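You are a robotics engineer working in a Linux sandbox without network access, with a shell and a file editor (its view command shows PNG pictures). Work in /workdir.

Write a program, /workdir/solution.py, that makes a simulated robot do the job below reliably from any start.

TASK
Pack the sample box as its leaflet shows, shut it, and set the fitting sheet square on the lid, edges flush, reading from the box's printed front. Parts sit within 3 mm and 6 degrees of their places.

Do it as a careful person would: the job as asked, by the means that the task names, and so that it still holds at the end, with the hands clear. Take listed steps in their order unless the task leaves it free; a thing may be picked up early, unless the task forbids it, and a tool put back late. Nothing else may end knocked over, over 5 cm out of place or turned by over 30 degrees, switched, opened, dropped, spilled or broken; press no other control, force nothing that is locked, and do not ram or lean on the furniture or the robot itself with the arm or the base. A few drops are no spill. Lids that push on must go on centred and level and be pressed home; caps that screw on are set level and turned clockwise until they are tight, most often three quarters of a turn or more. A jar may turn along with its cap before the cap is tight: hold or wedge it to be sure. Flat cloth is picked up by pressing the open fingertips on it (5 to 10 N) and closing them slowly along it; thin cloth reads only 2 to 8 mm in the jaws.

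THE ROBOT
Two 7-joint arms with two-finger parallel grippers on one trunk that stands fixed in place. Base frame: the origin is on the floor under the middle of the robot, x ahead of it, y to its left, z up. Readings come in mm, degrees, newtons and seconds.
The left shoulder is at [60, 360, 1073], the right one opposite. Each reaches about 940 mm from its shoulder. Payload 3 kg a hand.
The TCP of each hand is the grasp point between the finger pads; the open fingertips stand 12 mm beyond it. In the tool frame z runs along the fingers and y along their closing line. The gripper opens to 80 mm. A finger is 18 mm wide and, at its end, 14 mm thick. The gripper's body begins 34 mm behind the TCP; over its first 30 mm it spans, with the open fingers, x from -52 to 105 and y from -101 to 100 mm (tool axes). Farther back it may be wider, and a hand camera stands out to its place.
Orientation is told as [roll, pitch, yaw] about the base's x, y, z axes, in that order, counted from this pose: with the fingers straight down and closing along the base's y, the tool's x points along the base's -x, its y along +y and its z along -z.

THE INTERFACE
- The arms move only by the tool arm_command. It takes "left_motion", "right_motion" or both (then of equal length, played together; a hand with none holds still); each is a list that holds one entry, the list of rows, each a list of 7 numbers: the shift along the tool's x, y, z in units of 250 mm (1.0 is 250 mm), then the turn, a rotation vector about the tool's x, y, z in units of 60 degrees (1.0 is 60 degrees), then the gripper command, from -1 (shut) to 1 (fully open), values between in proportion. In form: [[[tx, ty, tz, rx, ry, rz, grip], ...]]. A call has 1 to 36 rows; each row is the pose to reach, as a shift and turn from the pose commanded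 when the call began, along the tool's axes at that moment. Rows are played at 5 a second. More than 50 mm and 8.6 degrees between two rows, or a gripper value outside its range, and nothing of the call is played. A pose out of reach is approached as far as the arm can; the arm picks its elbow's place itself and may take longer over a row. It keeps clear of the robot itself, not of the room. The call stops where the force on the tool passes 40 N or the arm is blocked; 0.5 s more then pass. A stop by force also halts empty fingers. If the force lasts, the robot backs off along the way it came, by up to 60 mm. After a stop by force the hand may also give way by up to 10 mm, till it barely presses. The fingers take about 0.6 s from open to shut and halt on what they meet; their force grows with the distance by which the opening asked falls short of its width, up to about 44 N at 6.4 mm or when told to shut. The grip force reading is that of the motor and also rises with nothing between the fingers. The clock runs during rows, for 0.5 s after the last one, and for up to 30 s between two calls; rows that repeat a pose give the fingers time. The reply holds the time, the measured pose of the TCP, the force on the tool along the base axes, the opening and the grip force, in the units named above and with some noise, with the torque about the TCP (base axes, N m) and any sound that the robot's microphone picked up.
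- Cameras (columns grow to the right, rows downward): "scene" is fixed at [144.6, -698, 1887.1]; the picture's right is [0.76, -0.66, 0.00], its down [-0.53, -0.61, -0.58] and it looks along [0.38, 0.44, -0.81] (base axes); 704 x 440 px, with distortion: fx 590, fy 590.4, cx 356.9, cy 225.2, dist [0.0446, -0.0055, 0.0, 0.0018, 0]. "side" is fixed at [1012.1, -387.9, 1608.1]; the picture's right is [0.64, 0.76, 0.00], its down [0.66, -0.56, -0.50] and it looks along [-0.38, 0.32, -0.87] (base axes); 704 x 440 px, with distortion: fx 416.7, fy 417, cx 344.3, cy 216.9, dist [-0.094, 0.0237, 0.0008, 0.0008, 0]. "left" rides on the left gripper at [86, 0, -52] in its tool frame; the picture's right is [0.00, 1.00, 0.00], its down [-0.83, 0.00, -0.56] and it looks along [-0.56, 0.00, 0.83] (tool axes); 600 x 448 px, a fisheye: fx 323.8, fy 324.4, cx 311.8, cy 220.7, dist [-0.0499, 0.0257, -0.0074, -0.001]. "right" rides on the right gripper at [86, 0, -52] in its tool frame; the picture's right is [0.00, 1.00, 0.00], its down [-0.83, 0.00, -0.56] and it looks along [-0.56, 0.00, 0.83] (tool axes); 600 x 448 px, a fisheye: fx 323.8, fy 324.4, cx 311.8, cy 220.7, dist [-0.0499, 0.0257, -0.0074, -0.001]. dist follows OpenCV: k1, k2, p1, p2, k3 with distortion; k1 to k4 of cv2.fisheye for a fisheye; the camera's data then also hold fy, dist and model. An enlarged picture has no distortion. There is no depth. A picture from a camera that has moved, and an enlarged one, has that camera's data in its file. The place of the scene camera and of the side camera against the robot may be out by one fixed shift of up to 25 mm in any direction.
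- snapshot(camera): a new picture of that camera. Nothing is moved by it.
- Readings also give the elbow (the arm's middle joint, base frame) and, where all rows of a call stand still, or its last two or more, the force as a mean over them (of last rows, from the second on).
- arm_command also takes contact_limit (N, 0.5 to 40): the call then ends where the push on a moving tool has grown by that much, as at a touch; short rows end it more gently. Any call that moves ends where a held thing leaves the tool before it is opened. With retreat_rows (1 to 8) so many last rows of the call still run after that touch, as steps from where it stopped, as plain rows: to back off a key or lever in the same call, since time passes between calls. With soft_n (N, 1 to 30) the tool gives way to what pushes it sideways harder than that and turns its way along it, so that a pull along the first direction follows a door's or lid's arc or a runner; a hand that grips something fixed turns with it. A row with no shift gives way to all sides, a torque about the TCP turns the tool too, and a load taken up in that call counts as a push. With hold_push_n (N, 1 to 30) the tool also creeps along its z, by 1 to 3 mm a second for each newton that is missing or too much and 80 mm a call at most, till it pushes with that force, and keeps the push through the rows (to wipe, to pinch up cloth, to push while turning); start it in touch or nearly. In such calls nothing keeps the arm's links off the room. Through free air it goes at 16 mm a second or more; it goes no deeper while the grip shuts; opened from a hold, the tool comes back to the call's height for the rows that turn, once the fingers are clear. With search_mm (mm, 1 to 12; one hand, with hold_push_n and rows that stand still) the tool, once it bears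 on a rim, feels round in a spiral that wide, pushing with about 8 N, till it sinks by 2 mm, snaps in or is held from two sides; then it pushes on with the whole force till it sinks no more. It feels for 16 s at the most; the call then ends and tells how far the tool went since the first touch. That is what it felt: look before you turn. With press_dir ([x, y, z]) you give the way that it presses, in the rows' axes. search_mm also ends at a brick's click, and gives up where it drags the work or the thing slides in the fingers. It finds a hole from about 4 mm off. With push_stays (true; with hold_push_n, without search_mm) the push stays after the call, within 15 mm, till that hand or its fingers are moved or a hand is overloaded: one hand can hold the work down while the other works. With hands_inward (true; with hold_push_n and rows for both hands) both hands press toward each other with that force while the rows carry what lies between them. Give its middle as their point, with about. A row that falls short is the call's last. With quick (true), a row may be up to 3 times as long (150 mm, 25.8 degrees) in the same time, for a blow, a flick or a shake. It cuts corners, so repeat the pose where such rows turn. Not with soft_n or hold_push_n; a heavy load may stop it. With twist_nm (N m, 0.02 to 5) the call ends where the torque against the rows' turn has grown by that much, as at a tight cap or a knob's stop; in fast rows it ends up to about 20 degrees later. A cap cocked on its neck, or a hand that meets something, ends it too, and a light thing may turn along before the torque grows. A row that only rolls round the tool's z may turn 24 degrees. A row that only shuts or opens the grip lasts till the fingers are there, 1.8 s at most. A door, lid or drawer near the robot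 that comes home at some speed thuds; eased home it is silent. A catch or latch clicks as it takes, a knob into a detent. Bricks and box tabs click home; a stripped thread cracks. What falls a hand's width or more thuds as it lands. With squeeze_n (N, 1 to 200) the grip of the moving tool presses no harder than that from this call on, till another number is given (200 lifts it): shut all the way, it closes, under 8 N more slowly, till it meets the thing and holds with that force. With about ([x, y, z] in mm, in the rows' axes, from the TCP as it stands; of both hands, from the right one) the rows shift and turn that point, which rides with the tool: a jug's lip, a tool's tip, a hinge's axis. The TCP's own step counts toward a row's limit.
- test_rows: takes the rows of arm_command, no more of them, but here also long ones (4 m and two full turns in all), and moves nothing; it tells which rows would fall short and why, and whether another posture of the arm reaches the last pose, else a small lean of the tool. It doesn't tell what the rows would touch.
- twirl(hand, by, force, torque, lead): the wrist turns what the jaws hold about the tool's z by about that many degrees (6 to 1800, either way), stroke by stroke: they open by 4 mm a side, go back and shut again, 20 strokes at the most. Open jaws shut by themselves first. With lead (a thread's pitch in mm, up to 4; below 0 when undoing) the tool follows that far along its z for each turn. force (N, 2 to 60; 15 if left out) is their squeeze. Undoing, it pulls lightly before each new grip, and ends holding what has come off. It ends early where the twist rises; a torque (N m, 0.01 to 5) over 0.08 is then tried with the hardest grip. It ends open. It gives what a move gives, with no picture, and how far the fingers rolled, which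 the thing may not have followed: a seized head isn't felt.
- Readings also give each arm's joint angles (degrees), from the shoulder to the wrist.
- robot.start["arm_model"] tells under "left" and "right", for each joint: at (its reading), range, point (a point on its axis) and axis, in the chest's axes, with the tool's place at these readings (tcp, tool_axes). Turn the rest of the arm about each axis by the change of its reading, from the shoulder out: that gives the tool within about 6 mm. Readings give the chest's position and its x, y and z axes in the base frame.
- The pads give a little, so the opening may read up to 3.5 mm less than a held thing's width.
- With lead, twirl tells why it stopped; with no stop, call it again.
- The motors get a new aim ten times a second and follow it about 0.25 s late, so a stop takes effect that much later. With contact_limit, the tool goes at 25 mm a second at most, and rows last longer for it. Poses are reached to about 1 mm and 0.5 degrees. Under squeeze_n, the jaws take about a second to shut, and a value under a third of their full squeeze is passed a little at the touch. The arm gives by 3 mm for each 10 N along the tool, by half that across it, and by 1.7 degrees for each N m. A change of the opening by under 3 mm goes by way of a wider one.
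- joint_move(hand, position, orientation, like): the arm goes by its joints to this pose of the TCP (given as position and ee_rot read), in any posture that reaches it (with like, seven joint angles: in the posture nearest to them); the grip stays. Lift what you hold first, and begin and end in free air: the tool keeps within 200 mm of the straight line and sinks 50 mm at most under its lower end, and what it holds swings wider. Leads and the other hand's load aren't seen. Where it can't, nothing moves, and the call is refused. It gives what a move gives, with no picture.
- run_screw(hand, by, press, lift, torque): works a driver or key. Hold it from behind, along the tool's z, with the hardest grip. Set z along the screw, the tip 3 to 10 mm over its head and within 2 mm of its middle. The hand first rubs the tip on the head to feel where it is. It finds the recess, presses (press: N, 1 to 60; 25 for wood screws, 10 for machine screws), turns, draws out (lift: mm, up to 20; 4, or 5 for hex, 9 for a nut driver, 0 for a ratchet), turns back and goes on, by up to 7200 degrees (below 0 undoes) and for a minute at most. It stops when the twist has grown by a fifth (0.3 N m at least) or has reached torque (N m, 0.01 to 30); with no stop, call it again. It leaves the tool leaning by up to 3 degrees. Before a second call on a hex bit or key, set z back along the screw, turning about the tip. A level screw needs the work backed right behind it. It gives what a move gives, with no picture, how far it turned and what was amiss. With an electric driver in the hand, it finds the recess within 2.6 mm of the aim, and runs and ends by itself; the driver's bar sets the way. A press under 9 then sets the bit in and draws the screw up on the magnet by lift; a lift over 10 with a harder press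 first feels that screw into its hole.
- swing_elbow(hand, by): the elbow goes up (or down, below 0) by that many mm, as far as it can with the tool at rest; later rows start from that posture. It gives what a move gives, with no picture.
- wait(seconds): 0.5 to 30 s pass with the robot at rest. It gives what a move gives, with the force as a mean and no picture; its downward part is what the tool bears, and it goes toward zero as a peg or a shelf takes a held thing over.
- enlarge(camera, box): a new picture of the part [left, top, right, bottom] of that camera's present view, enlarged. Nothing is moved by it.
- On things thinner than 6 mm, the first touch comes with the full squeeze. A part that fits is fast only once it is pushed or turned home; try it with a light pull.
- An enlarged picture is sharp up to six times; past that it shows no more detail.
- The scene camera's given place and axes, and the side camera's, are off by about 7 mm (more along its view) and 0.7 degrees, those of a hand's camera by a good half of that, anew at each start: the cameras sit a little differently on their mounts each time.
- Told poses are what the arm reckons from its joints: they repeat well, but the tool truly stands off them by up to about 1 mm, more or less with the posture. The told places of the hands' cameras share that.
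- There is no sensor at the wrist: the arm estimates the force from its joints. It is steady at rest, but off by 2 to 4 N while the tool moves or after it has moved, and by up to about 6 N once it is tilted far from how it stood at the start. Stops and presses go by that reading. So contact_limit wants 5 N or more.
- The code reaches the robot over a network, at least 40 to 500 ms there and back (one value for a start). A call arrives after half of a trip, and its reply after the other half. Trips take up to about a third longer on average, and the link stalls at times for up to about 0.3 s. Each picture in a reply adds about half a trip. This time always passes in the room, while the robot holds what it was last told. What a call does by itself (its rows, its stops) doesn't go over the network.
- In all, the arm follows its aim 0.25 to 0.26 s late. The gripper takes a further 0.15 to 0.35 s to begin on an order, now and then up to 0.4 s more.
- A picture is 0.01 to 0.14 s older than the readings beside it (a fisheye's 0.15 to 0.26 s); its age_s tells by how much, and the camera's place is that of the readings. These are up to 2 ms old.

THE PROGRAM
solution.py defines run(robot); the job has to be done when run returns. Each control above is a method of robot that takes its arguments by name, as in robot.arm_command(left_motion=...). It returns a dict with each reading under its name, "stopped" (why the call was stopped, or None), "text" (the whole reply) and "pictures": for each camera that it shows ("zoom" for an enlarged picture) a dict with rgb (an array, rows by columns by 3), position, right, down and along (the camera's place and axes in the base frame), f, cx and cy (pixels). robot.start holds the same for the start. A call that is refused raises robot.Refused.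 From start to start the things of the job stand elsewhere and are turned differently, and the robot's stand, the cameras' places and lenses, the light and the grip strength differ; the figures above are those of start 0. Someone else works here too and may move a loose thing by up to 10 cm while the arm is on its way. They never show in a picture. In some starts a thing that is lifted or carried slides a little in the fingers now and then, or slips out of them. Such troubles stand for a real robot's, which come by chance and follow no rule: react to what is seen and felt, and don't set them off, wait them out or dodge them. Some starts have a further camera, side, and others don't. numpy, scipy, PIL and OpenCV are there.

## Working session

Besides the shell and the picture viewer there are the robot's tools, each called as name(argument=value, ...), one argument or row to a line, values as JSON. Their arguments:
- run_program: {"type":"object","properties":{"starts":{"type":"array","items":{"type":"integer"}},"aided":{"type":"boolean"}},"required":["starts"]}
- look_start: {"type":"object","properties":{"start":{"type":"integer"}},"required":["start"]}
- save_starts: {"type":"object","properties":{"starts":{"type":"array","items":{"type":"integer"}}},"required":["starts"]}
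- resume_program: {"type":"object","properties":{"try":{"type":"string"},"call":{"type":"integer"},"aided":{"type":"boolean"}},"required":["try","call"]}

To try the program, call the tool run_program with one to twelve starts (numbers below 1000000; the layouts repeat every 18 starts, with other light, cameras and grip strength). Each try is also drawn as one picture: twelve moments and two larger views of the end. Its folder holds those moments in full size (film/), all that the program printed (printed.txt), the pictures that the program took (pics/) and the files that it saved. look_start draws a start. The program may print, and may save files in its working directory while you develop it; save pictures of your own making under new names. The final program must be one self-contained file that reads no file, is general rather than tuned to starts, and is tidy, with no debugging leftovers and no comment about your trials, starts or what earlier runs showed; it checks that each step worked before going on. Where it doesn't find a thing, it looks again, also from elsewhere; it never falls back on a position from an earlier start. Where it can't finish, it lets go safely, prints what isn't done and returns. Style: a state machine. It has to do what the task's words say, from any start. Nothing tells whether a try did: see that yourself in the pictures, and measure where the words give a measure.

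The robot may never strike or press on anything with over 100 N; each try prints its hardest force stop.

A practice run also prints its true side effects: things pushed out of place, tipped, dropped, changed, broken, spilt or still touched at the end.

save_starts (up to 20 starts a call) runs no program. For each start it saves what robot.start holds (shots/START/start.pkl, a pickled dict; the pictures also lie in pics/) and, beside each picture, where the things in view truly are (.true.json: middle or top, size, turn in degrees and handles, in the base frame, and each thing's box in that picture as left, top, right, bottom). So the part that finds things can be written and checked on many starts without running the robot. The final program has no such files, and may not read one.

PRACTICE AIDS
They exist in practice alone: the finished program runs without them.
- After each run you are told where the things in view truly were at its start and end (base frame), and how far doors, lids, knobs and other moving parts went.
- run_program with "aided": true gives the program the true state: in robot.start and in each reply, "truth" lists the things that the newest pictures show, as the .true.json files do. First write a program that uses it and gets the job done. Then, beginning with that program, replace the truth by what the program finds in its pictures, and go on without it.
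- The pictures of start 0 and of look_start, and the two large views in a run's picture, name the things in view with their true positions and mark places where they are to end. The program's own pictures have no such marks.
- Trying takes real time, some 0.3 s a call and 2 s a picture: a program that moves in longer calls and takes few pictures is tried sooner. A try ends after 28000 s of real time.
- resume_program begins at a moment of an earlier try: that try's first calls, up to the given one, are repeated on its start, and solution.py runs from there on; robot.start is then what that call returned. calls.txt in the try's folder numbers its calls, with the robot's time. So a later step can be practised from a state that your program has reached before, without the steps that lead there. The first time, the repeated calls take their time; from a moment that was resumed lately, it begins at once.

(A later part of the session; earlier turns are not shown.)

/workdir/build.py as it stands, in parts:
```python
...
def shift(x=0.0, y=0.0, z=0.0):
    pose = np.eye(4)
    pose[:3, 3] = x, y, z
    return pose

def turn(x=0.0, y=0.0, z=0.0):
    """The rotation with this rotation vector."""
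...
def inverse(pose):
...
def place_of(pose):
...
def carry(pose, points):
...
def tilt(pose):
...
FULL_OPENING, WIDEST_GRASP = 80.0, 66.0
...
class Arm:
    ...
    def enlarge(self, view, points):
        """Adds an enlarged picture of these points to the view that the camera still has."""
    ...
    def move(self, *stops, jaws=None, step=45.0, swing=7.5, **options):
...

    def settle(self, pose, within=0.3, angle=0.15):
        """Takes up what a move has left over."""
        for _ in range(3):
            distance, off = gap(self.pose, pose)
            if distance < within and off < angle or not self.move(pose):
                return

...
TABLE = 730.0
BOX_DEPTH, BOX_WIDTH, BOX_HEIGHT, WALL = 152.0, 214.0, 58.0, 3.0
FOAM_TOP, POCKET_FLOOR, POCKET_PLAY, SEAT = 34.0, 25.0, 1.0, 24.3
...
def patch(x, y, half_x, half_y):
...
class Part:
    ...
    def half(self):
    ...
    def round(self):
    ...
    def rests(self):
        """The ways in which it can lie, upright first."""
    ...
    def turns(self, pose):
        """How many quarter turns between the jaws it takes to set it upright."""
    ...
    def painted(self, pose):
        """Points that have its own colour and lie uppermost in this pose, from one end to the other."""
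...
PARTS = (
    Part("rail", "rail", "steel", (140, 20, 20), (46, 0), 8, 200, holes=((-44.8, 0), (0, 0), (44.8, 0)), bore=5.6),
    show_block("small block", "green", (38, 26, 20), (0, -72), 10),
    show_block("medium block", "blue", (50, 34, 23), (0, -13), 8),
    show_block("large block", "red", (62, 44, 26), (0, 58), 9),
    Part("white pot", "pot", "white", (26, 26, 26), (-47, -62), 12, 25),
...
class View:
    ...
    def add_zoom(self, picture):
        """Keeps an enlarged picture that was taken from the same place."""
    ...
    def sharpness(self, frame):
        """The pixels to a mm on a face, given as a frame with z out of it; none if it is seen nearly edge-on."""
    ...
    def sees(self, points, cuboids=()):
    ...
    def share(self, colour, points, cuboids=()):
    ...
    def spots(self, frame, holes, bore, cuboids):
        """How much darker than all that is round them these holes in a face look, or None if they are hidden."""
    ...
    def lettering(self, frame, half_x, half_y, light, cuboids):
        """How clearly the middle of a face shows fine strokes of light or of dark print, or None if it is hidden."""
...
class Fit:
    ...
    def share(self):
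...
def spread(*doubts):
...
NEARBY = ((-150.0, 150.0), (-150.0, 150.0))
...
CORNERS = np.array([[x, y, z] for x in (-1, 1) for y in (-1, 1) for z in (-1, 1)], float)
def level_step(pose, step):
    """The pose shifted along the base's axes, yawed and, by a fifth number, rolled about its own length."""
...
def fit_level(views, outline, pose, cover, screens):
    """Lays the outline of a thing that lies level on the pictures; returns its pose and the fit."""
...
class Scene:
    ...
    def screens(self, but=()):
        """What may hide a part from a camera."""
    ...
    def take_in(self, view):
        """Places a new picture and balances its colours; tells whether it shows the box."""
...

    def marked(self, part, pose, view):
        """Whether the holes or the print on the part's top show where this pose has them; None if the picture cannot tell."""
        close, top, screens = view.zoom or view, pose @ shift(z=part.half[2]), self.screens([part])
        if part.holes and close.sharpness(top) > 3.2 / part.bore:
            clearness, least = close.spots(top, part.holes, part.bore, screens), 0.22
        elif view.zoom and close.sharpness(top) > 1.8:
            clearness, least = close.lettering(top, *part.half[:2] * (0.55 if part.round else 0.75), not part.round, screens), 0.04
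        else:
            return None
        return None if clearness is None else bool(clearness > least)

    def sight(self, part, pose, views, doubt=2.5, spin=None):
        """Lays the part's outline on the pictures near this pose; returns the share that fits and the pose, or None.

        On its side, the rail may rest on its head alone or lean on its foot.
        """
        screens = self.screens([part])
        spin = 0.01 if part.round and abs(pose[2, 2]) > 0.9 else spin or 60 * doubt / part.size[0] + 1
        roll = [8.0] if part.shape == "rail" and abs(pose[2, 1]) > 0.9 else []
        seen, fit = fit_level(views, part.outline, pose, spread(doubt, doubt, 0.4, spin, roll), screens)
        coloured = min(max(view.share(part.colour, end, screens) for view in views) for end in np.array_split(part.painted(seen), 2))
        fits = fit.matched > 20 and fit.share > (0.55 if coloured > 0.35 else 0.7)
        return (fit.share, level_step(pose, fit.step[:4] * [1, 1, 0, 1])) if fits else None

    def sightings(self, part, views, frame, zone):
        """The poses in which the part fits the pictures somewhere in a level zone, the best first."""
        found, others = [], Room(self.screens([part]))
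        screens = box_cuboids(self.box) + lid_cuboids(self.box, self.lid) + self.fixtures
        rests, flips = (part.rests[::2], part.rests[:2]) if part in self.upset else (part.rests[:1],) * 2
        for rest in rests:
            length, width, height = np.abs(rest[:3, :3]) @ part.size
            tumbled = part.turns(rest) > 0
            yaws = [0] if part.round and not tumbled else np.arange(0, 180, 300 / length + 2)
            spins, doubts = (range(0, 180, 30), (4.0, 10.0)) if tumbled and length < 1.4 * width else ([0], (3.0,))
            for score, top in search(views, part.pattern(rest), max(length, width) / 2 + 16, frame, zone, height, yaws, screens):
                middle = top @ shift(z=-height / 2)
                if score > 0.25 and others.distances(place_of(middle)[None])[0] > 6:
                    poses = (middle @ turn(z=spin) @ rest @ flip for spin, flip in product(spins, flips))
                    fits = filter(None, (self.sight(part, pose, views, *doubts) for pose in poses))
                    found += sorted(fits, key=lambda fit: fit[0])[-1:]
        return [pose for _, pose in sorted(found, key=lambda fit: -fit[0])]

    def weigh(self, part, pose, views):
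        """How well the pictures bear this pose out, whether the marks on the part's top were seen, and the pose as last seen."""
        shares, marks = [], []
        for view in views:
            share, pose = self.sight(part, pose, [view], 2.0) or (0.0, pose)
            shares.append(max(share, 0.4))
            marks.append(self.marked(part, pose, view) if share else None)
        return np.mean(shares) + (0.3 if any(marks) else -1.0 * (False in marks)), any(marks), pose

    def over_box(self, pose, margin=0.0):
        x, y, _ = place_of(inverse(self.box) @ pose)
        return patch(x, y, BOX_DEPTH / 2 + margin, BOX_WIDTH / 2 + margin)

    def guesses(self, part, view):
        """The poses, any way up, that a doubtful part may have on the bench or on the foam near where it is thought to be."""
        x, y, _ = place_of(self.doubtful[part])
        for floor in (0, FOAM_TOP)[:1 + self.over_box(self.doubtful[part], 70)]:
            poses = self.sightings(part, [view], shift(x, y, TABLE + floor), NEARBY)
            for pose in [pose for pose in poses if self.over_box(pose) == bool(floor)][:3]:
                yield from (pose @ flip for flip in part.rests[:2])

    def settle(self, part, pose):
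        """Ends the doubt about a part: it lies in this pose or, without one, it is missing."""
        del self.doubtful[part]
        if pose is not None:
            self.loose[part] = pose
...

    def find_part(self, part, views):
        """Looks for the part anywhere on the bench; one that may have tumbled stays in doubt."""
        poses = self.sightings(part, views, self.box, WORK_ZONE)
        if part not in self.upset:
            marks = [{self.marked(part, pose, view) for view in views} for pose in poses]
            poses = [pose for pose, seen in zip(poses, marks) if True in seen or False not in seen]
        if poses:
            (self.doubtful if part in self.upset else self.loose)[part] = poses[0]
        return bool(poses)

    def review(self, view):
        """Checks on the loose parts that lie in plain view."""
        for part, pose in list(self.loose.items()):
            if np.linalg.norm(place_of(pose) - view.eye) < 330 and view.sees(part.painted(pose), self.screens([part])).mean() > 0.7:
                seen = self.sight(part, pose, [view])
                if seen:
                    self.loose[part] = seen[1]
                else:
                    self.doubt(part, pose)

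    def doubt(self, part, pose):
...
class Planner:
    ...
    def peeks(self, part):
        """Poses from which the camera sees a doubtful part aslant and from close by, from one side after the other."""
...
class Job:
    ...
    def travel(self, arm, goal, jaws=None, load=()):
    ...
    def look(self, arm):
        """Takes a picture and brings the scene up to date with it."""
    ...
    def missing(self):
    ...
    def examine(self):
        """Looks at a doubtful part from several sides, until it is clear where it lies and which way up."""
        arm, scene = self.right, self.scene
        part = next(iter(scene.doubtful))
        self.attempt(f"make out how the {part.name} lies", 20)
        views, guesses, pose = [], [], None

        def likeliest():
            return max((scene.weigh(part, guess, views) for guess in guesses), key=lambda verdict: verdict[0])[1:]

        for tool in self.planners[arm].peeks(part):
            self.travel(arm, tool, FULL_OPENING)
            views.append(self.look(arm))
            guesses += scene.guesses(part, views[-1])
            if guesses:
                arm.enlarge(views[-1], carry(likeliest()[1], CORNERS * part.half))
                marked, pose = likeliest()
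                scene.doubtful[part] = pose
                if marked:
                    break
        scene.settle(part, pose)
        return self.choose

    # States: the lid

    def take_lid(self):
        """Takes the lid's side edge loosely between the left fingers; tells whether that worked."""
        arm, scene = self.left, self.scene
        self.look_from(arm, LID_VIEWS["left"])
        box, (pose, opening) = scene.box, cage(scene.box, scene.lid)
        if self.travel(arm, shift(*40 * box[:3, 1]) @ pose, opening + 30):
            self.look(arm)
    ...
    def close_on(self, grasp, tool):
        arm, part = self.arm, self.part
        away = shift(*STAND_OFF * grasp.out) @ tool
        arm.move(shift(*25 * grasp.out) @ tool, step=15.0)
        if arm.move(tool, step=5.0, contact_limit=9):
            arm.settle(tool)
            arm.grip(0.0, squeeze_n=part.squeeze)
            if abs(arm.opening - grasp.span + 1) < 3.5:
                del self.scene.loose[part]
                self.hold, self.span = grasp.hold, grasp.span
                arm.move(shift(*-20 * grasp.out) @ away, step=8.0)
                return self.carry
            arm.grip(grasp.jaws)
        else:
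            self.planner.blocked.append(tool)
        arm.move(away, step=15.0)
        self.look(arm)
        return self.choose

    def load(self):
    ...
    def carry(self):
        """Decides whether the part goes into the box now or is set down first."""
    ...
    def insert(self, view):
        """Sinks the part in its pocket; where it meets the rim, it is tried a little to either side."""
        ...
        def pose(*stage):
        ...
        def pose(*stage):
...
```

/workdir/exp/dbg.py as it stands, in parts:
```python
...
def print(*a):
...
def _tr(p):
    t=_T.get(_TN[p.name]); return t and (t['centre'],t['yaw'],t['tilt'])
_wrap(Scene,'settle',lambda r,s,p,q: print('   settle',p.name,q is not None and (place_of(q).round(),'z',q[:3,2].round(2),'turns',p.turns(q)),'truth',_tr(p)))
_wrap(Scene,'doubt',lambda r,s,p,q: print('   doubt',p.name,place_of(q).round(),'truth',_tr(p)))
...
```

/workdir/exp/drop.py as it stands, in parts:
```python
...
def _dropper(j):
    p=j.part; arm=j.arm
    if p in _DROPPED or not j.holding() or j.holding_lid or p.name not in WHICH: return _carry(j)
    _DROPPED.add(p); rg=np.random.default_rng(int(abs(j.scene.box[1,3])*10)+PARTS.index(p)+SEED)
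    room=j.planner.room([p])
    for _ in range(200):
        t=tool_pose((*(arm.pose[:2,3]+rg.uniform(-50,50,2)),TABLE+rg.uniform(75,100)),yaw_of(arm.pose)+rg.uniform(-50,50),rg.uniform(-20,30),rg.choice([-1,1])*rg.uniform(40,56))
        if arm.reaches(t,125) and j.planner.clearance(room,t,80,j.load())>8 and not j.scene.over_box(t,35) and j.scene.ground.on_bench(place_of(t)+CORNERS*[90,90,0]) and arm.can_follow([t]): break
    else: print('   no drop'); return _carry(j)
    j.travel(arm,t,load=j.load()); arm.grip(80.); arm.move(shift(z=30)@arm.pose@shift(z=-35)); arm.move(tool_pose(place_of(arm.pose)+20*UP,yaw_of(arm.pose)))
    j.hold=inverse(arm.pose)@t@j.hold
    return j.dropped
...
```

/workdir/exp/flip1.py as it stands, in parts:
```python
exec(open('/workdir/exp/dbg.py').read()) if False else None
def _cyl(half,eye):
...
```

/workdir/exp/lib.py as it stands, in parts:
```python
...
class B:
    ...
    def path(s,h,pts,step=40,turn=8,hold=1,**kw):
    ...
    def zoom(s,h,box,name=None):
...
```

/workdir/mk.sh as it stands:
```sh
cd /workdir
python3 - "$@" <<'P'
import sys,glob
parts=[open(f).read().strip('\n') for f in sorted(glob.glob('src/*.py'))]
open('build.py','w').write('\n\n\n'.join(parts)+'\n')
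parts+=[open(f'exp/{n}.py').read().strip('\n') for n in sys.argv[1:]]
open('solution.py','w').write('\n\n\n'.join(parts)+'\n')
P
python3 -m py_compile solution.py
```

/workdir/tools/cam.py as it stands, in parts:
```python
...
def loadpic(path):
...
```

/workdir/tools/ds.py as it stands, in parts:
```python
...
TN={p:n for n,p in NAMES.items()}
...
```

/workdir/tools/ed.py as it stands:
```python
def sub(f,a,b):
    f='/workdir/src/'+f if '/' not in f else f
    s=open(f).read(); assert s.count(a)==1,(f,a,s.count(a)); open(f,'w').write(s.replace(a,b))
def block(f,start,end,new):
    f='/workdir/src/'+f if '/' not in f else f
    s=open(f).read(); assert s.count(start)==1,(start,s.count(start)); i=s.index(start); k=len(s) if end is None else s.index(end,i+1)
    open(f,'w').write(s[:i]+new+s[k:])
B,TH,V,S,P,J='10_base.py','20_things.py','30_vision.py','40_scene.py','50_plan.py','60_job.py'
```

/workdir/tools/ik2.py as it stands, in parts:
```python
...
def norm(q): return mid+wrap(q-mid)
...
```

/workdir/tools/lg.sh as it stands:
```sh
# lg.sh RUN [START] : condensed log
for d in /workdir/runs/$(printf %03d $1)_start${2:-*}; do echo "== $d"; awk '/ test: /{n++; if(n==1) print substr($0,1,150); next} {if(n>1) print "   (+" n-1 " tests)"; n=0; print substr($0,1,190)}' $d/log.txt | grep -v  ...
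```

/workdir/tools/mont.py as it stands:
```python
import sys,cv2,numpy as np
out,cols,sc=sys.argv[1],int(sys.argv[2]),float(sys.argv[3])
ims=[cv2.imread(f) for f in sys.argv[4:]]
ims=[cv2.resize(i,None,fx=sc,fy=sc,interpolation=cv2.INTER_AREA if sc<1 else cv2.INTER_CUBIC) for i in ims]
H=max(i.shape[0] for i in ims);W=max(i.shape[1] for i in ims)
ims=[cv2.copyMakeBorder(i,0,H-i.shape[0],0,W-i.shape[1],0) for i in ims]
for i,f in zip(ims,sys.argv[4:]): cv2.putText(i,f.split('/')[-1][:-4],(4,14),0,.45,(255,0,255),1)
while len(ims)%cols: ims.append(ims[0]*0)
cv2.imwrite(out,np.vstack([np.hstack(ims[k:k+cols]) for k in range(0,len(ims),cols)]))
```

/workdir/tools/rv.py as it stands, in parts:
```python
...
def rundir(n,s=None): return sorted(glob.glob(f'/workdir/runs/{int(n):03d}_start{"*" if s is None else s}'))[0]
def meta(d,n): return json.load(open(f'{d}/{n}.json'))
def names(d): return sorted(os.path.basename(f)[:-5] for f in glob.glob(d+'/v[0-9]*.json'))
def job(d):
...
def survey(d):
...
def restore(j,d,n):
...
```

```bash
cd /workdir; sh tools/lg.sh 31 | grep -v "held w\|grip " | head -170
```

```text
== /workdir/runs/031_start12
#0 t=0 survey 
   v022 sheet [-249.21   69.63  -25.42] [ 0.    0.   99.52]
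#22 t=39 pick rail r
#26 t=64 close_on  8 [0. 0. 0.] jaws 36.0 out [0. 0. 1.]
   no drop
#34 t=75 pack rail r
   v046 pocket True [-0.75  0.29 -0.06] [-0.07 -0.03 -0.2 ]
Packed the rail.
#46 t=95 pick small block r
#49 t=98 close_on  117 [ 0.  0. -0.] jaws 42.0 out [0. 0. 1.]
   no drop
#57 t=110 pack small block r
   v069 pocket True [-0.07 -0.27 -0.04] [-0.    0.06 -0.25]
Packed the small block.
#69 t=128 pick medium block r
#73 t=136 close_on  -70 [-0. -0. -0.] jaws 66.0 out [0. 0. 1.]
   no drop
#81 t=147 pack medium block r
  #89 STOP in row 4 (right hand): the force on the tool changed by as much as 
  #89 short right [3.42 0.45] joints [13.6, 59.6, 33.3, 77.9, -36.4, 53.1, -122.8] F [-0.7, 0.1, 1.0] w 49.9
   v098 pocket True [ 0.32 -0.65 -0.09] [-0.    0.    0.24]
Packed the medium block.
#98 t=182 pick large block r
#102 t=190 close_on  29 [ 0. -0.  0.] jaws 60.0 out [0. 0. 1.]
   no drop
#110 t=201 pack large block r
   v122 pocket True [-0.47  0.03 -0.05] [-0.    0.06 -0.02]
Packed the large block.
#122 t=220 pick white pot r
#125 t=224 close_on  179 [ 0.  0. -0.] jaws 42.0 out [0. 0. 1.]
   no drop
#133 t=236 pack white pot r
   v145 pocket True [-0.68 -0.82 -0.04] [ 0. -0.  0.]
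Packed the white pot.
#145 t=252 pick orange pack r
#148 t=258 close_on  52 [-0.  0.  0.] jaws 66.0 out [0. 0. 1.]
#160 t=279 dropped 
The orange pack slipped out of the fingers.
   doubt orange pack [ 560. -128.  742.] truth ([553.0, -135.0, 742.0], -170.0, 0)
#161 t=280 examine 
   settle orange pack (array([ 553., -135.,  742.]), 'z', array([-0.,  0.,  1.]), 'turns', 0) truth ([553.0, -135.0, 742.0], -170.0, 0)
#164 t=282 pick orange pack r
#167 t=290 close_on  100 [ 0. -0. -0.] jaws 66.0 out [0. 0. 1.]
#175 t=301 pack orange pack r
   v187 pocket True [ 0.2  -0.66  0.07] [ 0.03 -0.   -0.22]
Packed the orange pack.
#187 t=319 pick yellow pot r
#191 t=324 close_on  74 [-0.  0.  0.] jaws 48.0 out [0. 0. 1.]
  #202 short right [30.48  0.13] joints [8.7, 77.9, 11.2, 26.7, 13.6, 111.7, -39.6] F [-0.8, 0.8, 1.2] w 79.6
#203 t=344 dropped 
The yellow pot slipped out of the fingers.
   doubt yellow pot [ 678. -127.  744.] truth ([681.0, -223.0, 744.0], 124.0, 180)
#204 t=346 examine 
   settle yellow pot (array([ 682., -223.,  744.]), 'z', array([ 0., -0., -1.]), 'turns', 2) truth ([681.0, -223.0, 744.0], 124.0, 180)
#217 t=379 pick yellow pot r
#221 t=397 close_on  75 [-0. 42. -0.] jaws 48.0 out [0. 0. 1.]
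#229 t=407 set_aside yellow pot r
   parking [  75. -255.   16.] [ 33.79  85.32 -33.79] (np.float64(-45.04894107180752), array([  0.  , -26.99,   0.  ]))
#232 t=415 set_aside yellow pot r
   parking [  75. -255.   16.] [ 33.57  85.38 -33.57] (np.float64(-44.79999999999999), array([  0.03, -27.24,   0.  ]))
   doubt yellow pot [ 701. -156.  746.] truth ([704.0, -156.0, 746.0], 42.0, 90)
#240 t=427 examine 
   settle yellow pot (array([ 704., -156.,  746.]), 'z', array([ 0.69, -0.73, -0.  ]), 'turns', 1) truth ([704.0, -156.0, 746.0], 42.0, 90)
#246 t=438 pick yellow pot r
#250 t=449 close_on  132 [ 0. -6.  0.] jaws 48.0 out [0. 0. 1.]
#258 t=460 set_aside yellow pot r
   parking [  75. -255.   14.] [  0.     0.   133.85] (np.float64(132.02139939249088), array([ 0.01, 56.66, -0.  ]))
   doubt yellow pot [ 701. -156.  744.] truth ([693.0, -146.0, 744.0], 71.0, 0)
#265 t=472 examine 
   settle yellow pot (array([ 692., -146.,  744.]), 'z', array([0., 0., 1.]), 'turns', 0) truth ([693.0, -146.0, 744.0], 71.0, 0)
#268 t=477 pick yellow pot r
#271 t=483 close_on  60 [ 0. -0.  0.] jaws 48.0 out [0. 0. 1.]
#279 t=494 pack yellow pot r
   v291 pocket True [ 0.06 -0.08 -0.04] [-0.02  0.    0.  ]
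Packed the yellow pot.
Not done: shut the lid, set the sheet on the lid
calls 293 time 521.1 cpu 80
== /workdir/runs/031_start8
#0 t=0 survey 
   v022 sheet [-217.72   66.32  -25.61] [ -0.    -0.   -92.56]
#22 t=38 pick rail r
#27 t=64 close_on  100 [-0.  0. -0.] jaws 36.0 out [0. 0. 1.]
#39 t=83 dropped 
The rail slipped out of the fingers.
   doubt rail [ 764. -262.  740.] truth ([769.0, -275.0, 740.0], 41.0, 79)
#40 t=84 examine 
   settle rail (array([ 770., -276.,  740.]), 'z', array([ 0.65, -0.76,  0.  ]), 'turns', 2) truth ([769.0, -275.0, 740.0], 41.0, 79)
#46 t=96 pick rail r
#49 t=108 close_on  41 [-0.  0. -0.] jaws 36.0 out [0. 0. 1.]
#57 t=118 set_aside rail r
   parking [ 150. -240.   10.] [67.88 71.43 71.43] (np.float64(100.25507748119088), array([0.05, 0.55, 0.  ]))
   doubt rail [ 801. -251.  740.] truth ([802.0, -252.0, 740.0], 101.0, 90)
#64 t=133 examine 
   settle rail (array([ 802., -252.,  740.]), 'z', array([-0.98, -0.19, -0.  ]), 'turns', 2) truth ([802.0, -252.0, 740.0], 101.0, 90)
#67 t=136 pick rail r
#70 t=146 close_on  -79 [ 0. 36.  0.] jaws 36.0 out [0. 0. 1.]
#78 t=157 set_aside rail r
   parking [ 150. -270.   70.] [ 20.74  88.25 -20.74] (np.float64(71.00630555118576), array([ -0.01, -52.42,  -0.  ]))
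   doubt rail [ 805. -281.  800.] truth ([803.0, -284.0, 800.0], -28.0, 90)
#85 t=174 examine 
   doubt small block [ 621. -208.  740.] truth ([621.0, -208.0, 740.0], 87.0, 0)
   doubt large block [ 716. -212.  743.] truth ([716.0, -212.0, 743.0], -67.0, 0)
   settle rail (array([ 904., -182.,  740.]), 'z', array([ 0.,  0., -1.]), 'turns', 2) truth ([803.0, -284.0, 800.0], -28.0, 90)
#94 t=195 examine 
   settle small block (array([ 620., -208.,  740.]), 'z', array([0., 0., 1.]), 'turns', 0) truth ([621.0, -208.0, 740.0], 87.0, 0)
#97 t=206 examine 
   settle large block (array([ 716., -212.,  743.]), 'z', array([0., 0., 1.]), 'turns', 0) truth ([716.0, -212.0, 743.0], -67.0, 0)
#100 t=212 search rail r
#103 t=219 examine 
  #104 STOP in row 7 (right hand): the force on the tool passed its limit at 40
  #104 short right [61.93  8.12] joints [-0.5, 49.0, 3.7, 71.6, -2.9, 65.7, -1.7] F [0.1, 0.2, 0.1] w 80.0
   settle rail (array([ 927., -322.,  740.]), 'z', array([ 0.,  0., -1.]), 'turns', 2) truth ([803.0, -284.0, 800.0], -18.0, 90)
#112 t=244 search rail r
#115 t=258 examine 
  #116 STOP in row 7 (right hand): the force on the tool passed its limit at 40
  #116 short right [64.33  8.  ] joints [-2.7, 48.7, 6.9, 71.9, -5.5, 65.8, -0.7] F [-1.4, -1.5, 5.5] w 80.0
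   settle rail (array([ 926., -318.,  740.]), 'z', array([ 0.,  0., -1.]), 'turns', 2) truth ([802.0, -269.0, 740.0], 73.0, 180)
#124 t=281 search rail r
#127 t=297 examine 
   settle rail (array([ 802., -268.,  740.]), 'z', array([-0.,  0.,  1.]), 'turns', 0) truth ([802.0, -269.0, 740.0], 73.0, 180)
#133 t=313 pick rail r
   doubt rail [ 802. -268.  740.] truth ([802.0, -269.0, 740.0], 73.0, 180)
#136 t=322 examine 
   settle rail (array([ 802., -269.,  740.]), 'z', array([-0.,  0.,  1.]), 'turns', 0) truth ([802.0, -269.0, 740.0], 73.0, 180)
#142 t=333 pick rail r
   doubt rail [ 802. -269.  740.] truth ([802.0, -269.0, 740.0], 73.0, 180)
#145 t=342 examine 
   settle rail (array([ 802., -269.,  740.]), 'z', array([-0.,  0.,  1.]), 'turns', 0) truth ([802.0, -269.0, 740.0], 73.0, 180)
#151 t=354 pick rail r
   doubt rail [ 802. -269.  740.] truth ([802.0, -269.0, 740.0], 73.0, 180)
#154 t=363 examine 
   settle rail (array([ 802., -269.,  740.]), 'z', array([-0.,  0.,  1.]), 'turns', 0) truth ([802.0, -269.0, 740.0], 73.0, 180)
#160 t=374 pick rail r
   doubt rail [ 802. -269.  740.] truth ([802.0, -269.0, 740.0], 73.0, 180)
#163 t=383 examine 
   settle rail (array([ 802., -268.,  740.]), 'z', array([-0.,  0.,  1.]), 'turns', 0) truth ([802.0, -269.0, 740.0], 73.0, 180)
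#169 t=394 pick rail r
   doubt rail [ 802. -268.  740.] truth ([802.0, -269.0, 740.0], 73.0, 180)
#172 t=403 examine 
   settle rail (array([ 804., -268.,  740.]), 'z', array([-0.,  0.,  1.]), 'turns', 0) truth ([802.0, -269.0, 740.0], 73.0, 180)
#178 t=415 pick rail r
   doubt rail [ 804. -268.  740.] truth ([802.0, -269.0, 740.0], 73.0, 180)
#181 t=425 examine 
   settle rail (array([ 802., -269.,  740.]), 'z', array([-0.,  0.,  1.]), 'turns', 0) truth ([802.0, -269.0, 740.0], 73.0, 180)
#187 t=437 pick rail r
   doubt rail [ 802. -269.  740.] truth ([802.0, -269.0, 740.0], 73.0, 180)
#190 t=446 examine 
   settle rail (array([ 802., -269.,  740.]), 'z', array([-0.,  0.,  1.]), 'turns', 0) truth ([802.0, -269.0, 740.0], 73.0, 180)
#196 t=457 pick rail r
   doubt rail [ 802. -269.  740.] truth ([802.0, -269.0, 740.0], 73.0, 180)
#199 t=466 examine 
   settle rail (array([ 802., -268.,  740.]), 'z', array([-0.,  0.,  1.]), 'turns', 0) truth ([802.0, -269.0, 740.0], 73.0, 180)
#205 t=479 pick rail r
   doubt rail [ 802. -268.  740.] truth ([802.0, -269.0, 740.0], 73.0, 180)
#208 t=488 examine 
   settle rail (array([ 802., -268.,  740.]), 'z', array([-0.,  0.,  1.]), 'turns', 0) truth ([802.0, -269.0, 740.0], 73.0, 180)
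#214 t=500 pick rail r
   doubt rail [ 802. -268.  740.] truth ([802.0, -269.0, 740.0], 73.0, 180)
#217 t=510 examine 
   settle rail (array([ 802., -269.,  740.]), 'z', array([-0.,  0.,  1.]), 'turns', 0) truth ([802.0, -269.0, 740.0], 73.0, 180)
#223 t=522 pick rail r
   doubt rail [ 802. -269.  740.] truth ([802.0, -269.0, 740.0], 73.0, 180)
#226 t=531 examine 
   settle rail (array([ 802., -269.,  740.]), 'z', array([-0.,  0.,  1.]), 'turns', 0) truth ([802.0, -269.0, 740.0], 73.0, 180)
#232 t=543 pick rail r
   doubt rail [ 802. -269.  740.] truth ([802.0, -269.0, 740.0], 73.0, 180)
#235 t=553 examine 
   settle rail (array([ 802., -268.,  740.]), 'z', array([-0.,  0.,  1.]), 'turns', 0) truth ([802.0, -269.0, 740.0], 73.0, 180)
#241 t=565 pick rail r
```

```bash
cd /workdir; ls runs/031_start8/zv*.png | head -30 | xargs -n1 basename | tr '\n' ' '; rm -f /tmp/a.png; d=runs/031_start8; python3 - <<'E'
import cv2,numpy as np,glob
d='/workdir/runs/031_start8/'
import os
print([os.path.basename(f) for f in sorted(glob.glob(d+'v*.png'))][20:60])
E
```

```text
zv042.png zv045.png zv066.png zv087.png zv090.png zv093.png zv096.png zv099.png zv105.png zv108.png zv111.png zv117.png zv120.png zv123.png zv129.png zv132.png zv138.png zv141.png zv147.png zv150.png zv156.png zv159.png zv165.png zv168.png zv174.png zv177.png zv183.png zv186.png zv192.png zv195.png ['v087.png', 'v090.png', 'v093.png', 'v096.png', 'v099.png', 'v103.png', 'v105.png', 'v108.png', 'v111.png', 'v115.png', 'v117.png', 'v120.png', 'v123.png', 'v127.png', 'v129.png', 'v132.png', 'v136.png', 'v138.png', 'v141.png', 'v145.png', 'v147.png', 'v150.png', 'v154.png', 'v156.png', 'v159.png', 'v163.png', 'v165.png', 'v168.png', 'v172.png', 'v174.png', 'v177.png', 'v181.png', 'v183.png', 'v186.png', 'v190.png', 'v192.png',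 'v195.png', 'v199.png', 'v201.png', 'v204.png']
```

```bash
cd /workdir/runs/031_start8; rm -f /tmp/a.png; python3 ../../tools/mont.py /tmp/a.png 4 0.55 v087.png v090.png v093.png v136.png zv129.png zv132.png zv066.png zv042.png
```

```text
(no output)
```

View /tmp/a.png

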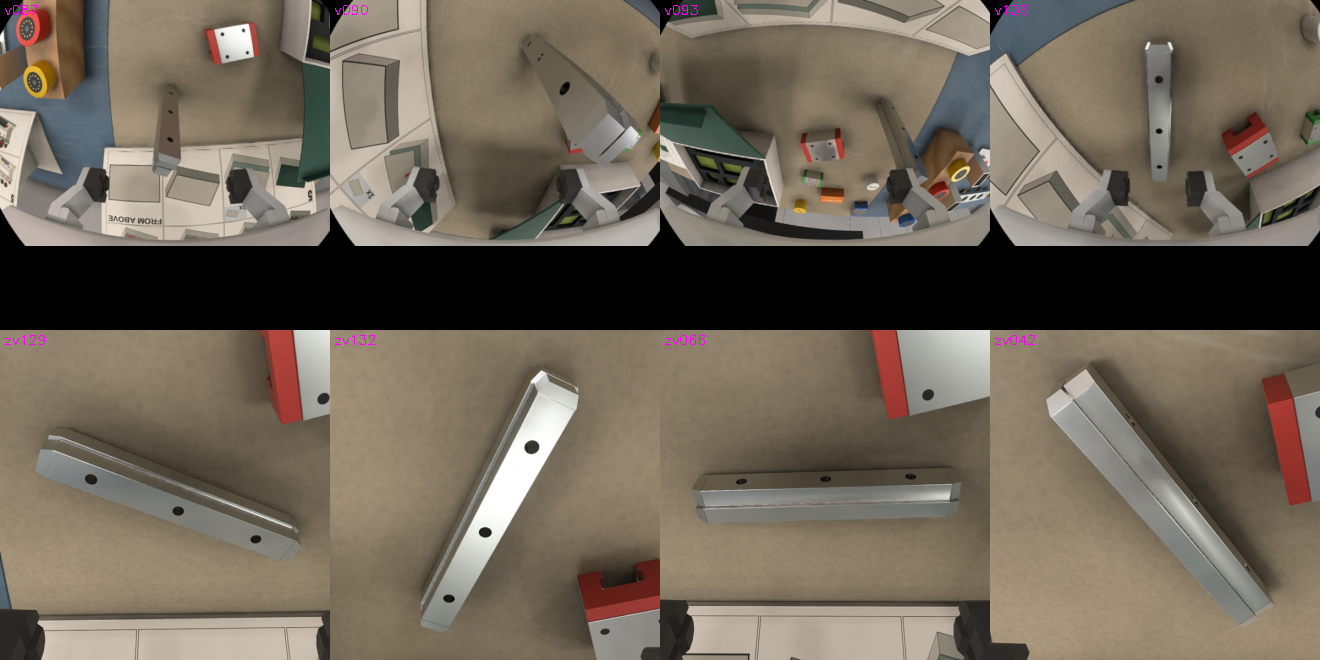

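```bash
cd /workdir; cat > /tmp/r5.py <<'E'
import sys; sys.path.insert(0,'/workdir/tools')
from rv import *
p=PARTS[0]; d=rundir(31,8); j,_=survey(d); sc=j.scene
def one(v,pose,doubt,spin):
    roll=[8.] if abs(pose[2,1])>.9 else []
    q,fit=fit_level([v],p.outline,pose,spread(doubt,doubt,.4,spin,roll),sc.screens([p])); return q,fit
for n in 'v042 v045 v066 v087 v090 v093 v129 v132 v138 v141'.split():
    v,m=restore(j,d,n); sc.take_in(v); v.add_zoom(loadpic(f'{d}/z{n}'))
    if n=='v042': pose=shift(769,-275,740)@turn(z=41)@turn(x=90)
    if n=='v066': pose=shift(802,-252,740)@turn(z=101)@turn(x=-90)
    if n=='v087': pose=sc.doubtful[p]; print(pose)
    if n=='v129': pose=shift(802,-269,740)@turn(z=73)@turn(x=180)
    out=[]
    for a in (0,180,90,270):
        q,fit=one(v,pose@turn(x=a),3.,3.); z,fz=one(v.zoom,pose@turn(x=a) if fit.share<.3 else level_step(pose@turn(x=a),fit.step[:4]),1.,1.)
        out.append(f'{a}: {fit.share:.2f}/{fit.score:.0f} z {fz.share:.2f}/{fz.score:.0f}'+(f' {fit.step.round(1)}' if a==0 else ''))
    print(n,round(v.zoom.focus[0]/v.focus[0],1),*out,sep=' | ')
E
python3 /tmp/r5.py
```

```text
v042 | 2.6 | 0: 0.86/84 z 0.86/92 [  0.1   0.2  -0.3  -0.3 -11.4] | 180: 0.79/78 z 0.75/86 | 90: 0.54/57 z 0.41/44 | 270: 0.50/45 z 0.33/36
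v045 | 2.3 | 0: 0.72/72 z 0.96/85 [  0.5  -0.8  -0.   -0.3 -11. ] | 180: 0.65/58 z 0.50/46 | 90: 0.48/45 z 0.33/35 | 270: 0.32/35 z 0.27/34
v066 | 2.0 | 0: 0.73/71 z 0.76/80 [ 0.5  0.3  0.1 -0.1 -8.4] | 180: 0.71/61 z 0.88/84 | 90: 0.48/40 z 0.53/44 | 270: 0.40/35 z 0.38/32
[[   0.      0.33    0.95  804.58]
 [  -0.      0.95   -0.33 -281.07]
 [  -1.      0.      0.    799.63]
 [   0.      0.      0.      1.  ]]
v087 | 3.1 | 0: 0.58/54 z 0.70/16 [ 7.1 -0.4  0.1 -5.9] | 180: 0.80/78 z 0.88/15 | 90: 0.55/60 z 0.84/18 | 270: 0.60/54 z 0.71/17
v090 | 1.9 | 0: 0.46/33 z 0.00/0 [-5.4 -2.1  0.1  1.4] | 180: 0.64/46 z 0.00/0 | 90: 0.55/48 z 0.00/0 | 270: 0.64/35 z 0.00/0
v093 | 1.8 | 0: 0.75/65 z 0.69/22 [ 0.8 -0.1  0.2 -4.6] | 180: 0.82/56 z 0.92/21 | 90: 0.50/40 z 0.46/13 | 270: 0.54/47 z 0.52/18
v129 | 2.1 | 0: 0.68/62 z 0.90/83 [ 0.1  1.   0.1 -0.2] | 180: 0.44/49 z 0.45/53 | 90: 0.44/55 z 0.45/58 | 270: 0.47/48 z 0.49/54
v132 | 2.4 | 0: 0.73/75 z 0.67/72 [ 0.1  1.  -0.1 -0.1] | 180: 0.60/66 z 0.58/69 | 90: 0.54/56 z 0.40/36 | 270: 0.41/42 z 0.32/33
v138 | 2.1 | 0: 0.66/61 z 0.87/77 [-0.1  1.   0.1 -0.1] | 180: 0.42/47 z 0.44/52 | 90: 0.44/54 z 0.45/58 | 270: 0.44/47 z 0.48/53
v141 | 2.4 | 0: 0.77/83 z 0.67/71 [ 0.1  0.8 -0.  -0.1] | 180: 0.66/72 z 0.60/69 | 90: 0.84/53 z 0.39/38 | 270: 0.46/47 z 0.40/56
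```

```bash
cd /workdir; cat > /tmp/e5.py <<'E'
import sys; sys.path.insert(0,'/workdir/tools')
from ed import *
block(S,"    def marked(","    def sightings(",'''    def marked(self, part, pose, view):
        """Whether the holes or the print on the part's top show where this pose has them; None if the picture cannot tell.

        The rail's holes go right through it.
        """
        if part.shape == "rail" and carry(inverse(pose), view.eye)[2] < 0:
            pose = pose @ turn(x=180)
        close, top, screens = view.zoom or view, pose @ shift(z=part.half[2]), self.screens([part])
        if part.holes and close.sharpness(top) > 3.2 / part.bore:
            clearness, least = close.spots(top, part.holes, part.bore, screens), 0.22
        elif view.zoom and close.sharpness(top) > 1.8:
            clearness, least = close.lettering(top, *part.half[:2] * (0.55 if part.round else 0.75), not part.round, screens), 0.04
        else:
            return None
        return None if clearness is None else bool(clearness > least)

    def fit_part(self, part, pose, views, doubt, spin=None):
        """Lays the outline of a part at rest on the pictures. On its side, the rail may rest on its head or lean on its foot."""
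        spin = 0.01 if part.round and abs(pose[2, 2]) > 0.9 else spin or 60 * doubt / (np.abs(pose[:2, :3]) @ part.size).max() + 1
        roll = [8.0] if part.shape == "rail" and abs(pose[2, 1]) > 0.9 else []
        _, fit = fit_level(views, part.outline, pose, spread(doubt, doubt, 0.4, spin, roll), self.screens([part]))
        return level_step(pose, fit.step[:4] * [1, 1, 0, 1]), fit

    def sight(self, part, pose, views, doubt=2.5, spin=None):
        """The share of the part's outline that the pictures show near this pose, and its pose there; or None.

        The rail mirrors what is round it, so its colour is no test.
        """
        pose, fit = self.fit_part(part, pose, views, doubt, spin)
        screens, ends = self.screens([part]), np.array_split(part.painted(pose), 2)
        coloured = part.shape == "rail" or all(any(view.share(part.colour, end, screens) > 0.35 for view in views) for end in ends)
        return (fit.share, pose) if fit.matched > 20 and fit.share > (0.55 if coloured else 0.7) else None

''')
block(S,"    def weigh(","    def settle(",'''    def weigh(self, part, pose, views):
        """How well the pictures bear this pose out, whether they show the marks on the part's top, and the pose as last seen."""
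        weight, marks = 0.0, set()
        for view in views:
            for close in filter(None, (view, view.zoom)):
                seen, fit = self.fit_part(part, pose, [close], 2.0 if close is view else 1.0)
                if fit.share > 0.5:
                    weight, pose = weight + fit.score - 0.4 * (fit.samples - fit.matched), seen
            marks.add(self.marked(part, pose, view))
        return weight * (1.5 if True in marks else False not in marks), True in marks, pose

    def over_box(self, pose, margin=0.0):
        x, y, _ = place_of(inverse(self.box) @ pose)
        return patch(x, y, BOX_DEPTH / 2 + margin, BOX_WIDTH / 2 + margin)

    def guesses(self, part, view):
        """The poses, any way up, that a doubtful part may have where it is thought to be, or nearby on the bench or the foam."""
        thought, flips = self.doubtful[part], part.rests[:2]
        poses = [seen[1] for seen in (self.sight(part, thought @ flip, [view], 4.0) for flip in flips) if seen][:1]
        for floor in (0, FOAM_TOP)[:1 + self.over_box(thought, 70)]:
            near = self.sightings(part, [view], shift(*thought[:2, 3], TABLE + floor), NEARBY)
            poses += [pose for pose in near if self.over_box(pose) == bool(floor)][:3]
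        return [pose @ flip for pose in poses for flip in flips]

''')
sub(S,"                if seen:\n                    self.loose[part] = seen[1]\n","                if seen and self.marked(part, seen[1], view) is not False:\n                    self.loose[part] = seen[1]\n")
block(J,"        views, guesses, pose = [], [], None","    # States: the lid",'''        views, guesses, weight = [], [], 0.0

        def likeliest():
            return max((scene.weigh(part, guess, views) for guess in guesses), key=lambda verdict: verdict[0])

        for tool in self.planners[arm].peeks(part):
            self.travel(arm, tool, FULL_OPENING)
            views.append(self.look(arm))
            guesses += scene.guesses(part, views[-1])
            if guesses:
                arm.enlarge(views[-1], carry(likeliest()[2], CORNERS * part.half))
                weight, marked, pose = likeliest()
                if weight:
                    scene.doubtful[part] = pose
                if marked and part.shape != "rail":
                    break
        scene.settle(part, weight > 0)
        return self.choose

''')
block(S,"    def settle(","    def find_part(",'''    def settle(self, part, found):
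        """Ends the doubt about a part: it lies as it was last thought to, or it is missing."""
        pose = self.doubtful.pop(part)
        if found:
            self.loose[part] = pose
            if not part.turns(pose):
                self.upset.discard(part)

''')
sub(J,'''        arm.move(away, step=15.0)
        self.look(arm)
        return self.choose
''','''        arm.move(away, step=15.0)
        self.scene.doubt(part, self.scene.loose[part])
        return self.choose
''')
sub('/workdir/exp/dbg.py',"lambda r,s,p,q: print('   settle',p.name,q is not None and (place_of(q).round(),'z',q[:3,2].round(2),'turns',p.turns(q)),'truth',_tr(p))","lambda r,s,p,f: print('   settle',p.name,*((place_of(s.loose[p]).round(),'z',s.loose[p][:3,2].round(2),'turns',p.turns(s.loose[p])) if f else ['MISSING']),'truth',_tr(p))")
E
python3 /tmp/e5.py; sh mk.sh; cat > tools/t_review.py <<'E'
"""false alarms of review on logged views"""
import sys; sys.path.insert(0,'/workdir/tools')
from rv import *
import collections
C=collections.Counter(); rg=np.random.default_rng(0)
for d in sum((sorted(glob.glob(f'/workdir/runs/{int(a):03d}_*')) for a in sys.argv[1:]),[]):
    j=job(d); sc=j.scene
    for n in names(d):
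        m=meta(d,n)
        if not m['loose'] or not m['truth']: continue
        v,m=restore(j,d,n)
        if j.hold is not None and v.hand=='right': v.blinds.append((v.tool@j.hold,j.part.half+2))
        sc.take_in(v)
        for p,pose in sc.loose.items():
            t=[t for t in m['truth'] if t['name']==TN[p]]
            if not t or np.linalg.norm(place_of(pose)-t[0]['centre'])>5 or abs(tilt(pose)-t[0]['tilt'])>20: continue
            if np.linalg.norm(place_of(pose)-v.eye)<330 and v.sees(p.painted(pose),sc.screens([p])).mean()>0.7:
                s=sc.sight(p,pose,[v]); mk=s and sc.marked(p,s[1],v); C[p.name,'n']+=1
                if not s or mk is False:
                    C[p.name,'edge' if not s else 'mark']+=1; f=sc.fit_part(p,pose,[v],2.5)[1]; top=pose@shift(z=p.half[2])
                    print(d[-11:],n,p.name,'edge' if not s else 'mark',round(f.share,2),f.matched,round(np.linalg.norm(place_of(pose)-v.eye)),'sharp',round(v.sharpness(top)*p.bore,1),s and p.holes and v.spots(s[1]@shift(z=p.half[2]),p.holes,p.bore,sc.screens([p])),flush=True)
print(sorted(C.items()))
E
python3 tools/t_review.py 27 28
```

```text
/027_start9 v139 white pot edge 0.8 20 183 sharp 0.0 None
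[(('large block', 'n'), 71), (('medium block', 'n'), 50), (('orange pack', 'n'), 138), (('rail', 'n'), 27), (('small block', 'n'), 47), (('white pot', 'edge'), 1), (('white pot', 'n'), 84), (('yellow pot', 'n'), 105)]
```

```bash
cd /workdir; sed -i 's/range(200)/range(1500)/; s/rg.uniform(-50,50,2)/rg.uniform(-1,1,2)*(40+_\/10)/; s/CORNERS\*\[90,90,0\]/CORNERS*[70,70,0]/; s/rg.uniform(-50,50),/rg.uniform(-90,90),/' exp/drop.py; cat > tools/lg.sh <<'E'
# lg.sh RUN [START] : condensed log
for d in /workdir/runs/$(printf %03d $1)_start${2:-*}; do echo "== $d"; awk '/ test: /{n++; if(n==1) print substr($0,1,130); next} {if(n>1) print "   (+" n-1 " tests)"; n=0; print substr($0,1,170)}' $d/log.txt | grep -v "no box\|   find \|fixtures\|elbow\|held w\|grip \|pocket True\|^Packed\|slipped out\| examine\|survey" | sed 's/np.float64//; s/array//g; s/ jaws.*//; s/\([0-9]\)\.[0-9]\{3,\}/\1/g; s/\.0\b//g; s/  */ /g; s/\. / /g; s/\.\]/]/g; s/t=[0-9]* //' | awk '/^#/{printf "\n%s",$0; next}{printf " |%s",$0}' | awk '/ (pick|close_on|pack) /{printf " ~%s",$0; next}{printf "\n%s",$0}'; echo; done
E
sh mk.sh dbg drop
```

```text
(no output)
```

run_program(
  starts=[8],
  aided=true,
)

```text
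start 8: the program ran to its end; ended at 2149 s after 850 calls; force stops 0; side effects: none; picture: runs/032_start8/film.png
truly, at the start (base frame, mm): white sample box middle [621.0, -32.0, 759.0], turned -83.0 degrees; sample rail middle [794.0, -274.0, 740.0], turned 100.0 degrees; large show block middle [716.0, -212.0, 743.0], turned -67.0 degrees; medium show block middle [510.0, -344.0, 741.0], turned 4.0 degrees; small show block middle [621.0, -208.0, 740.0], turned 87.0 degrees; yellow grease pot middle [496.0, -194.0, 744.0], turned -152.0 degrees; white cap pot middle [637.0, -328.0, 743.0], turned 80.0 degrees; orange seal pack middle [569.0, -259.0, 742.0], turned 96.0 degrees; fitting sheet middle [659.0, 192.0, 765.0], turned 5.0 degrees; sheet rest middle [659.0, 192.0, 747.0], turned -79.0 degrees; sample box lid middle [766.0, -13.0, 827.0], turned to 150.0 degrees (shut 0.0, open 150.0); green magnet head middle [634.0, -438.0, 781.0], turned -90.0 degrees; blue camera head middle [572.0, -438.0, 779.0], turned -90.0 degrees; red probe head middle [696.0, -438.0, 775.0], turned -90.0 degrees; tool block middle [665.0, -438.0, 763.0], turned -90.0 degrees; yellow nozzle head middle [758.0, -438.0, 776.0], turned -90.0 degrees
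truly, at the end (base frame, mm): white sample box middle [623.0, -32.0, 759.0], turned -83.0 degrees; sample rail middle [669.0, -27.0, 764.0], turned 96.0 degrees; large show block middle [616.0, 26.0, 767.0], turned -83.0 degrees; medium show block middle [625.0, -45.0, 765.0], turned 97.0 degrees; small show block middle [632.0, -103.0, 764.0], turned -83.0 degrees; yellow grease pot middle [569.0, 24.0, 768.0], turned -32.0 degrees; white cap pot middle [584.0, -99.0, 767.0], turned -22.0 degrees; orange seal pack middle [575.0, -38.0, 766.0], turned -83.0 degrees; fitting sheet middle [659.0, 192.0, 765.0], turned 5.0 degrees; blue camera head middle [572.0, -438.0, 779.0], turned -90.0 degrees; green magnet head middle [634.0, -438.0, 781.0], turned -90.0 degrees; red probe head middle [696.0, -438.0, 775.0], turned -90.0 degrees; dock post middle [645.0, -528.0, 775.0], turned -94.0 degrees; tool block middle [665.0, -438.0, 763.0], turned -90.0 degrees
truly, parts that move: sample box lid turns from 0 (shut) to 150 (open) degrees: 150 at the start, 150 to 150 on the way, 150 at the end
The rail slipped out of the fingers. | The small block slipped out of the fingers. | The medium block slipped out of the fingers. | The large block slipped out of the fingers. | The white pot slipped out of the fingers. | The orange pack slipped out of the fingers. | The yellow pot slipped out of the fingers. | Not done: shut the lid, set the sheet on the lid
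```

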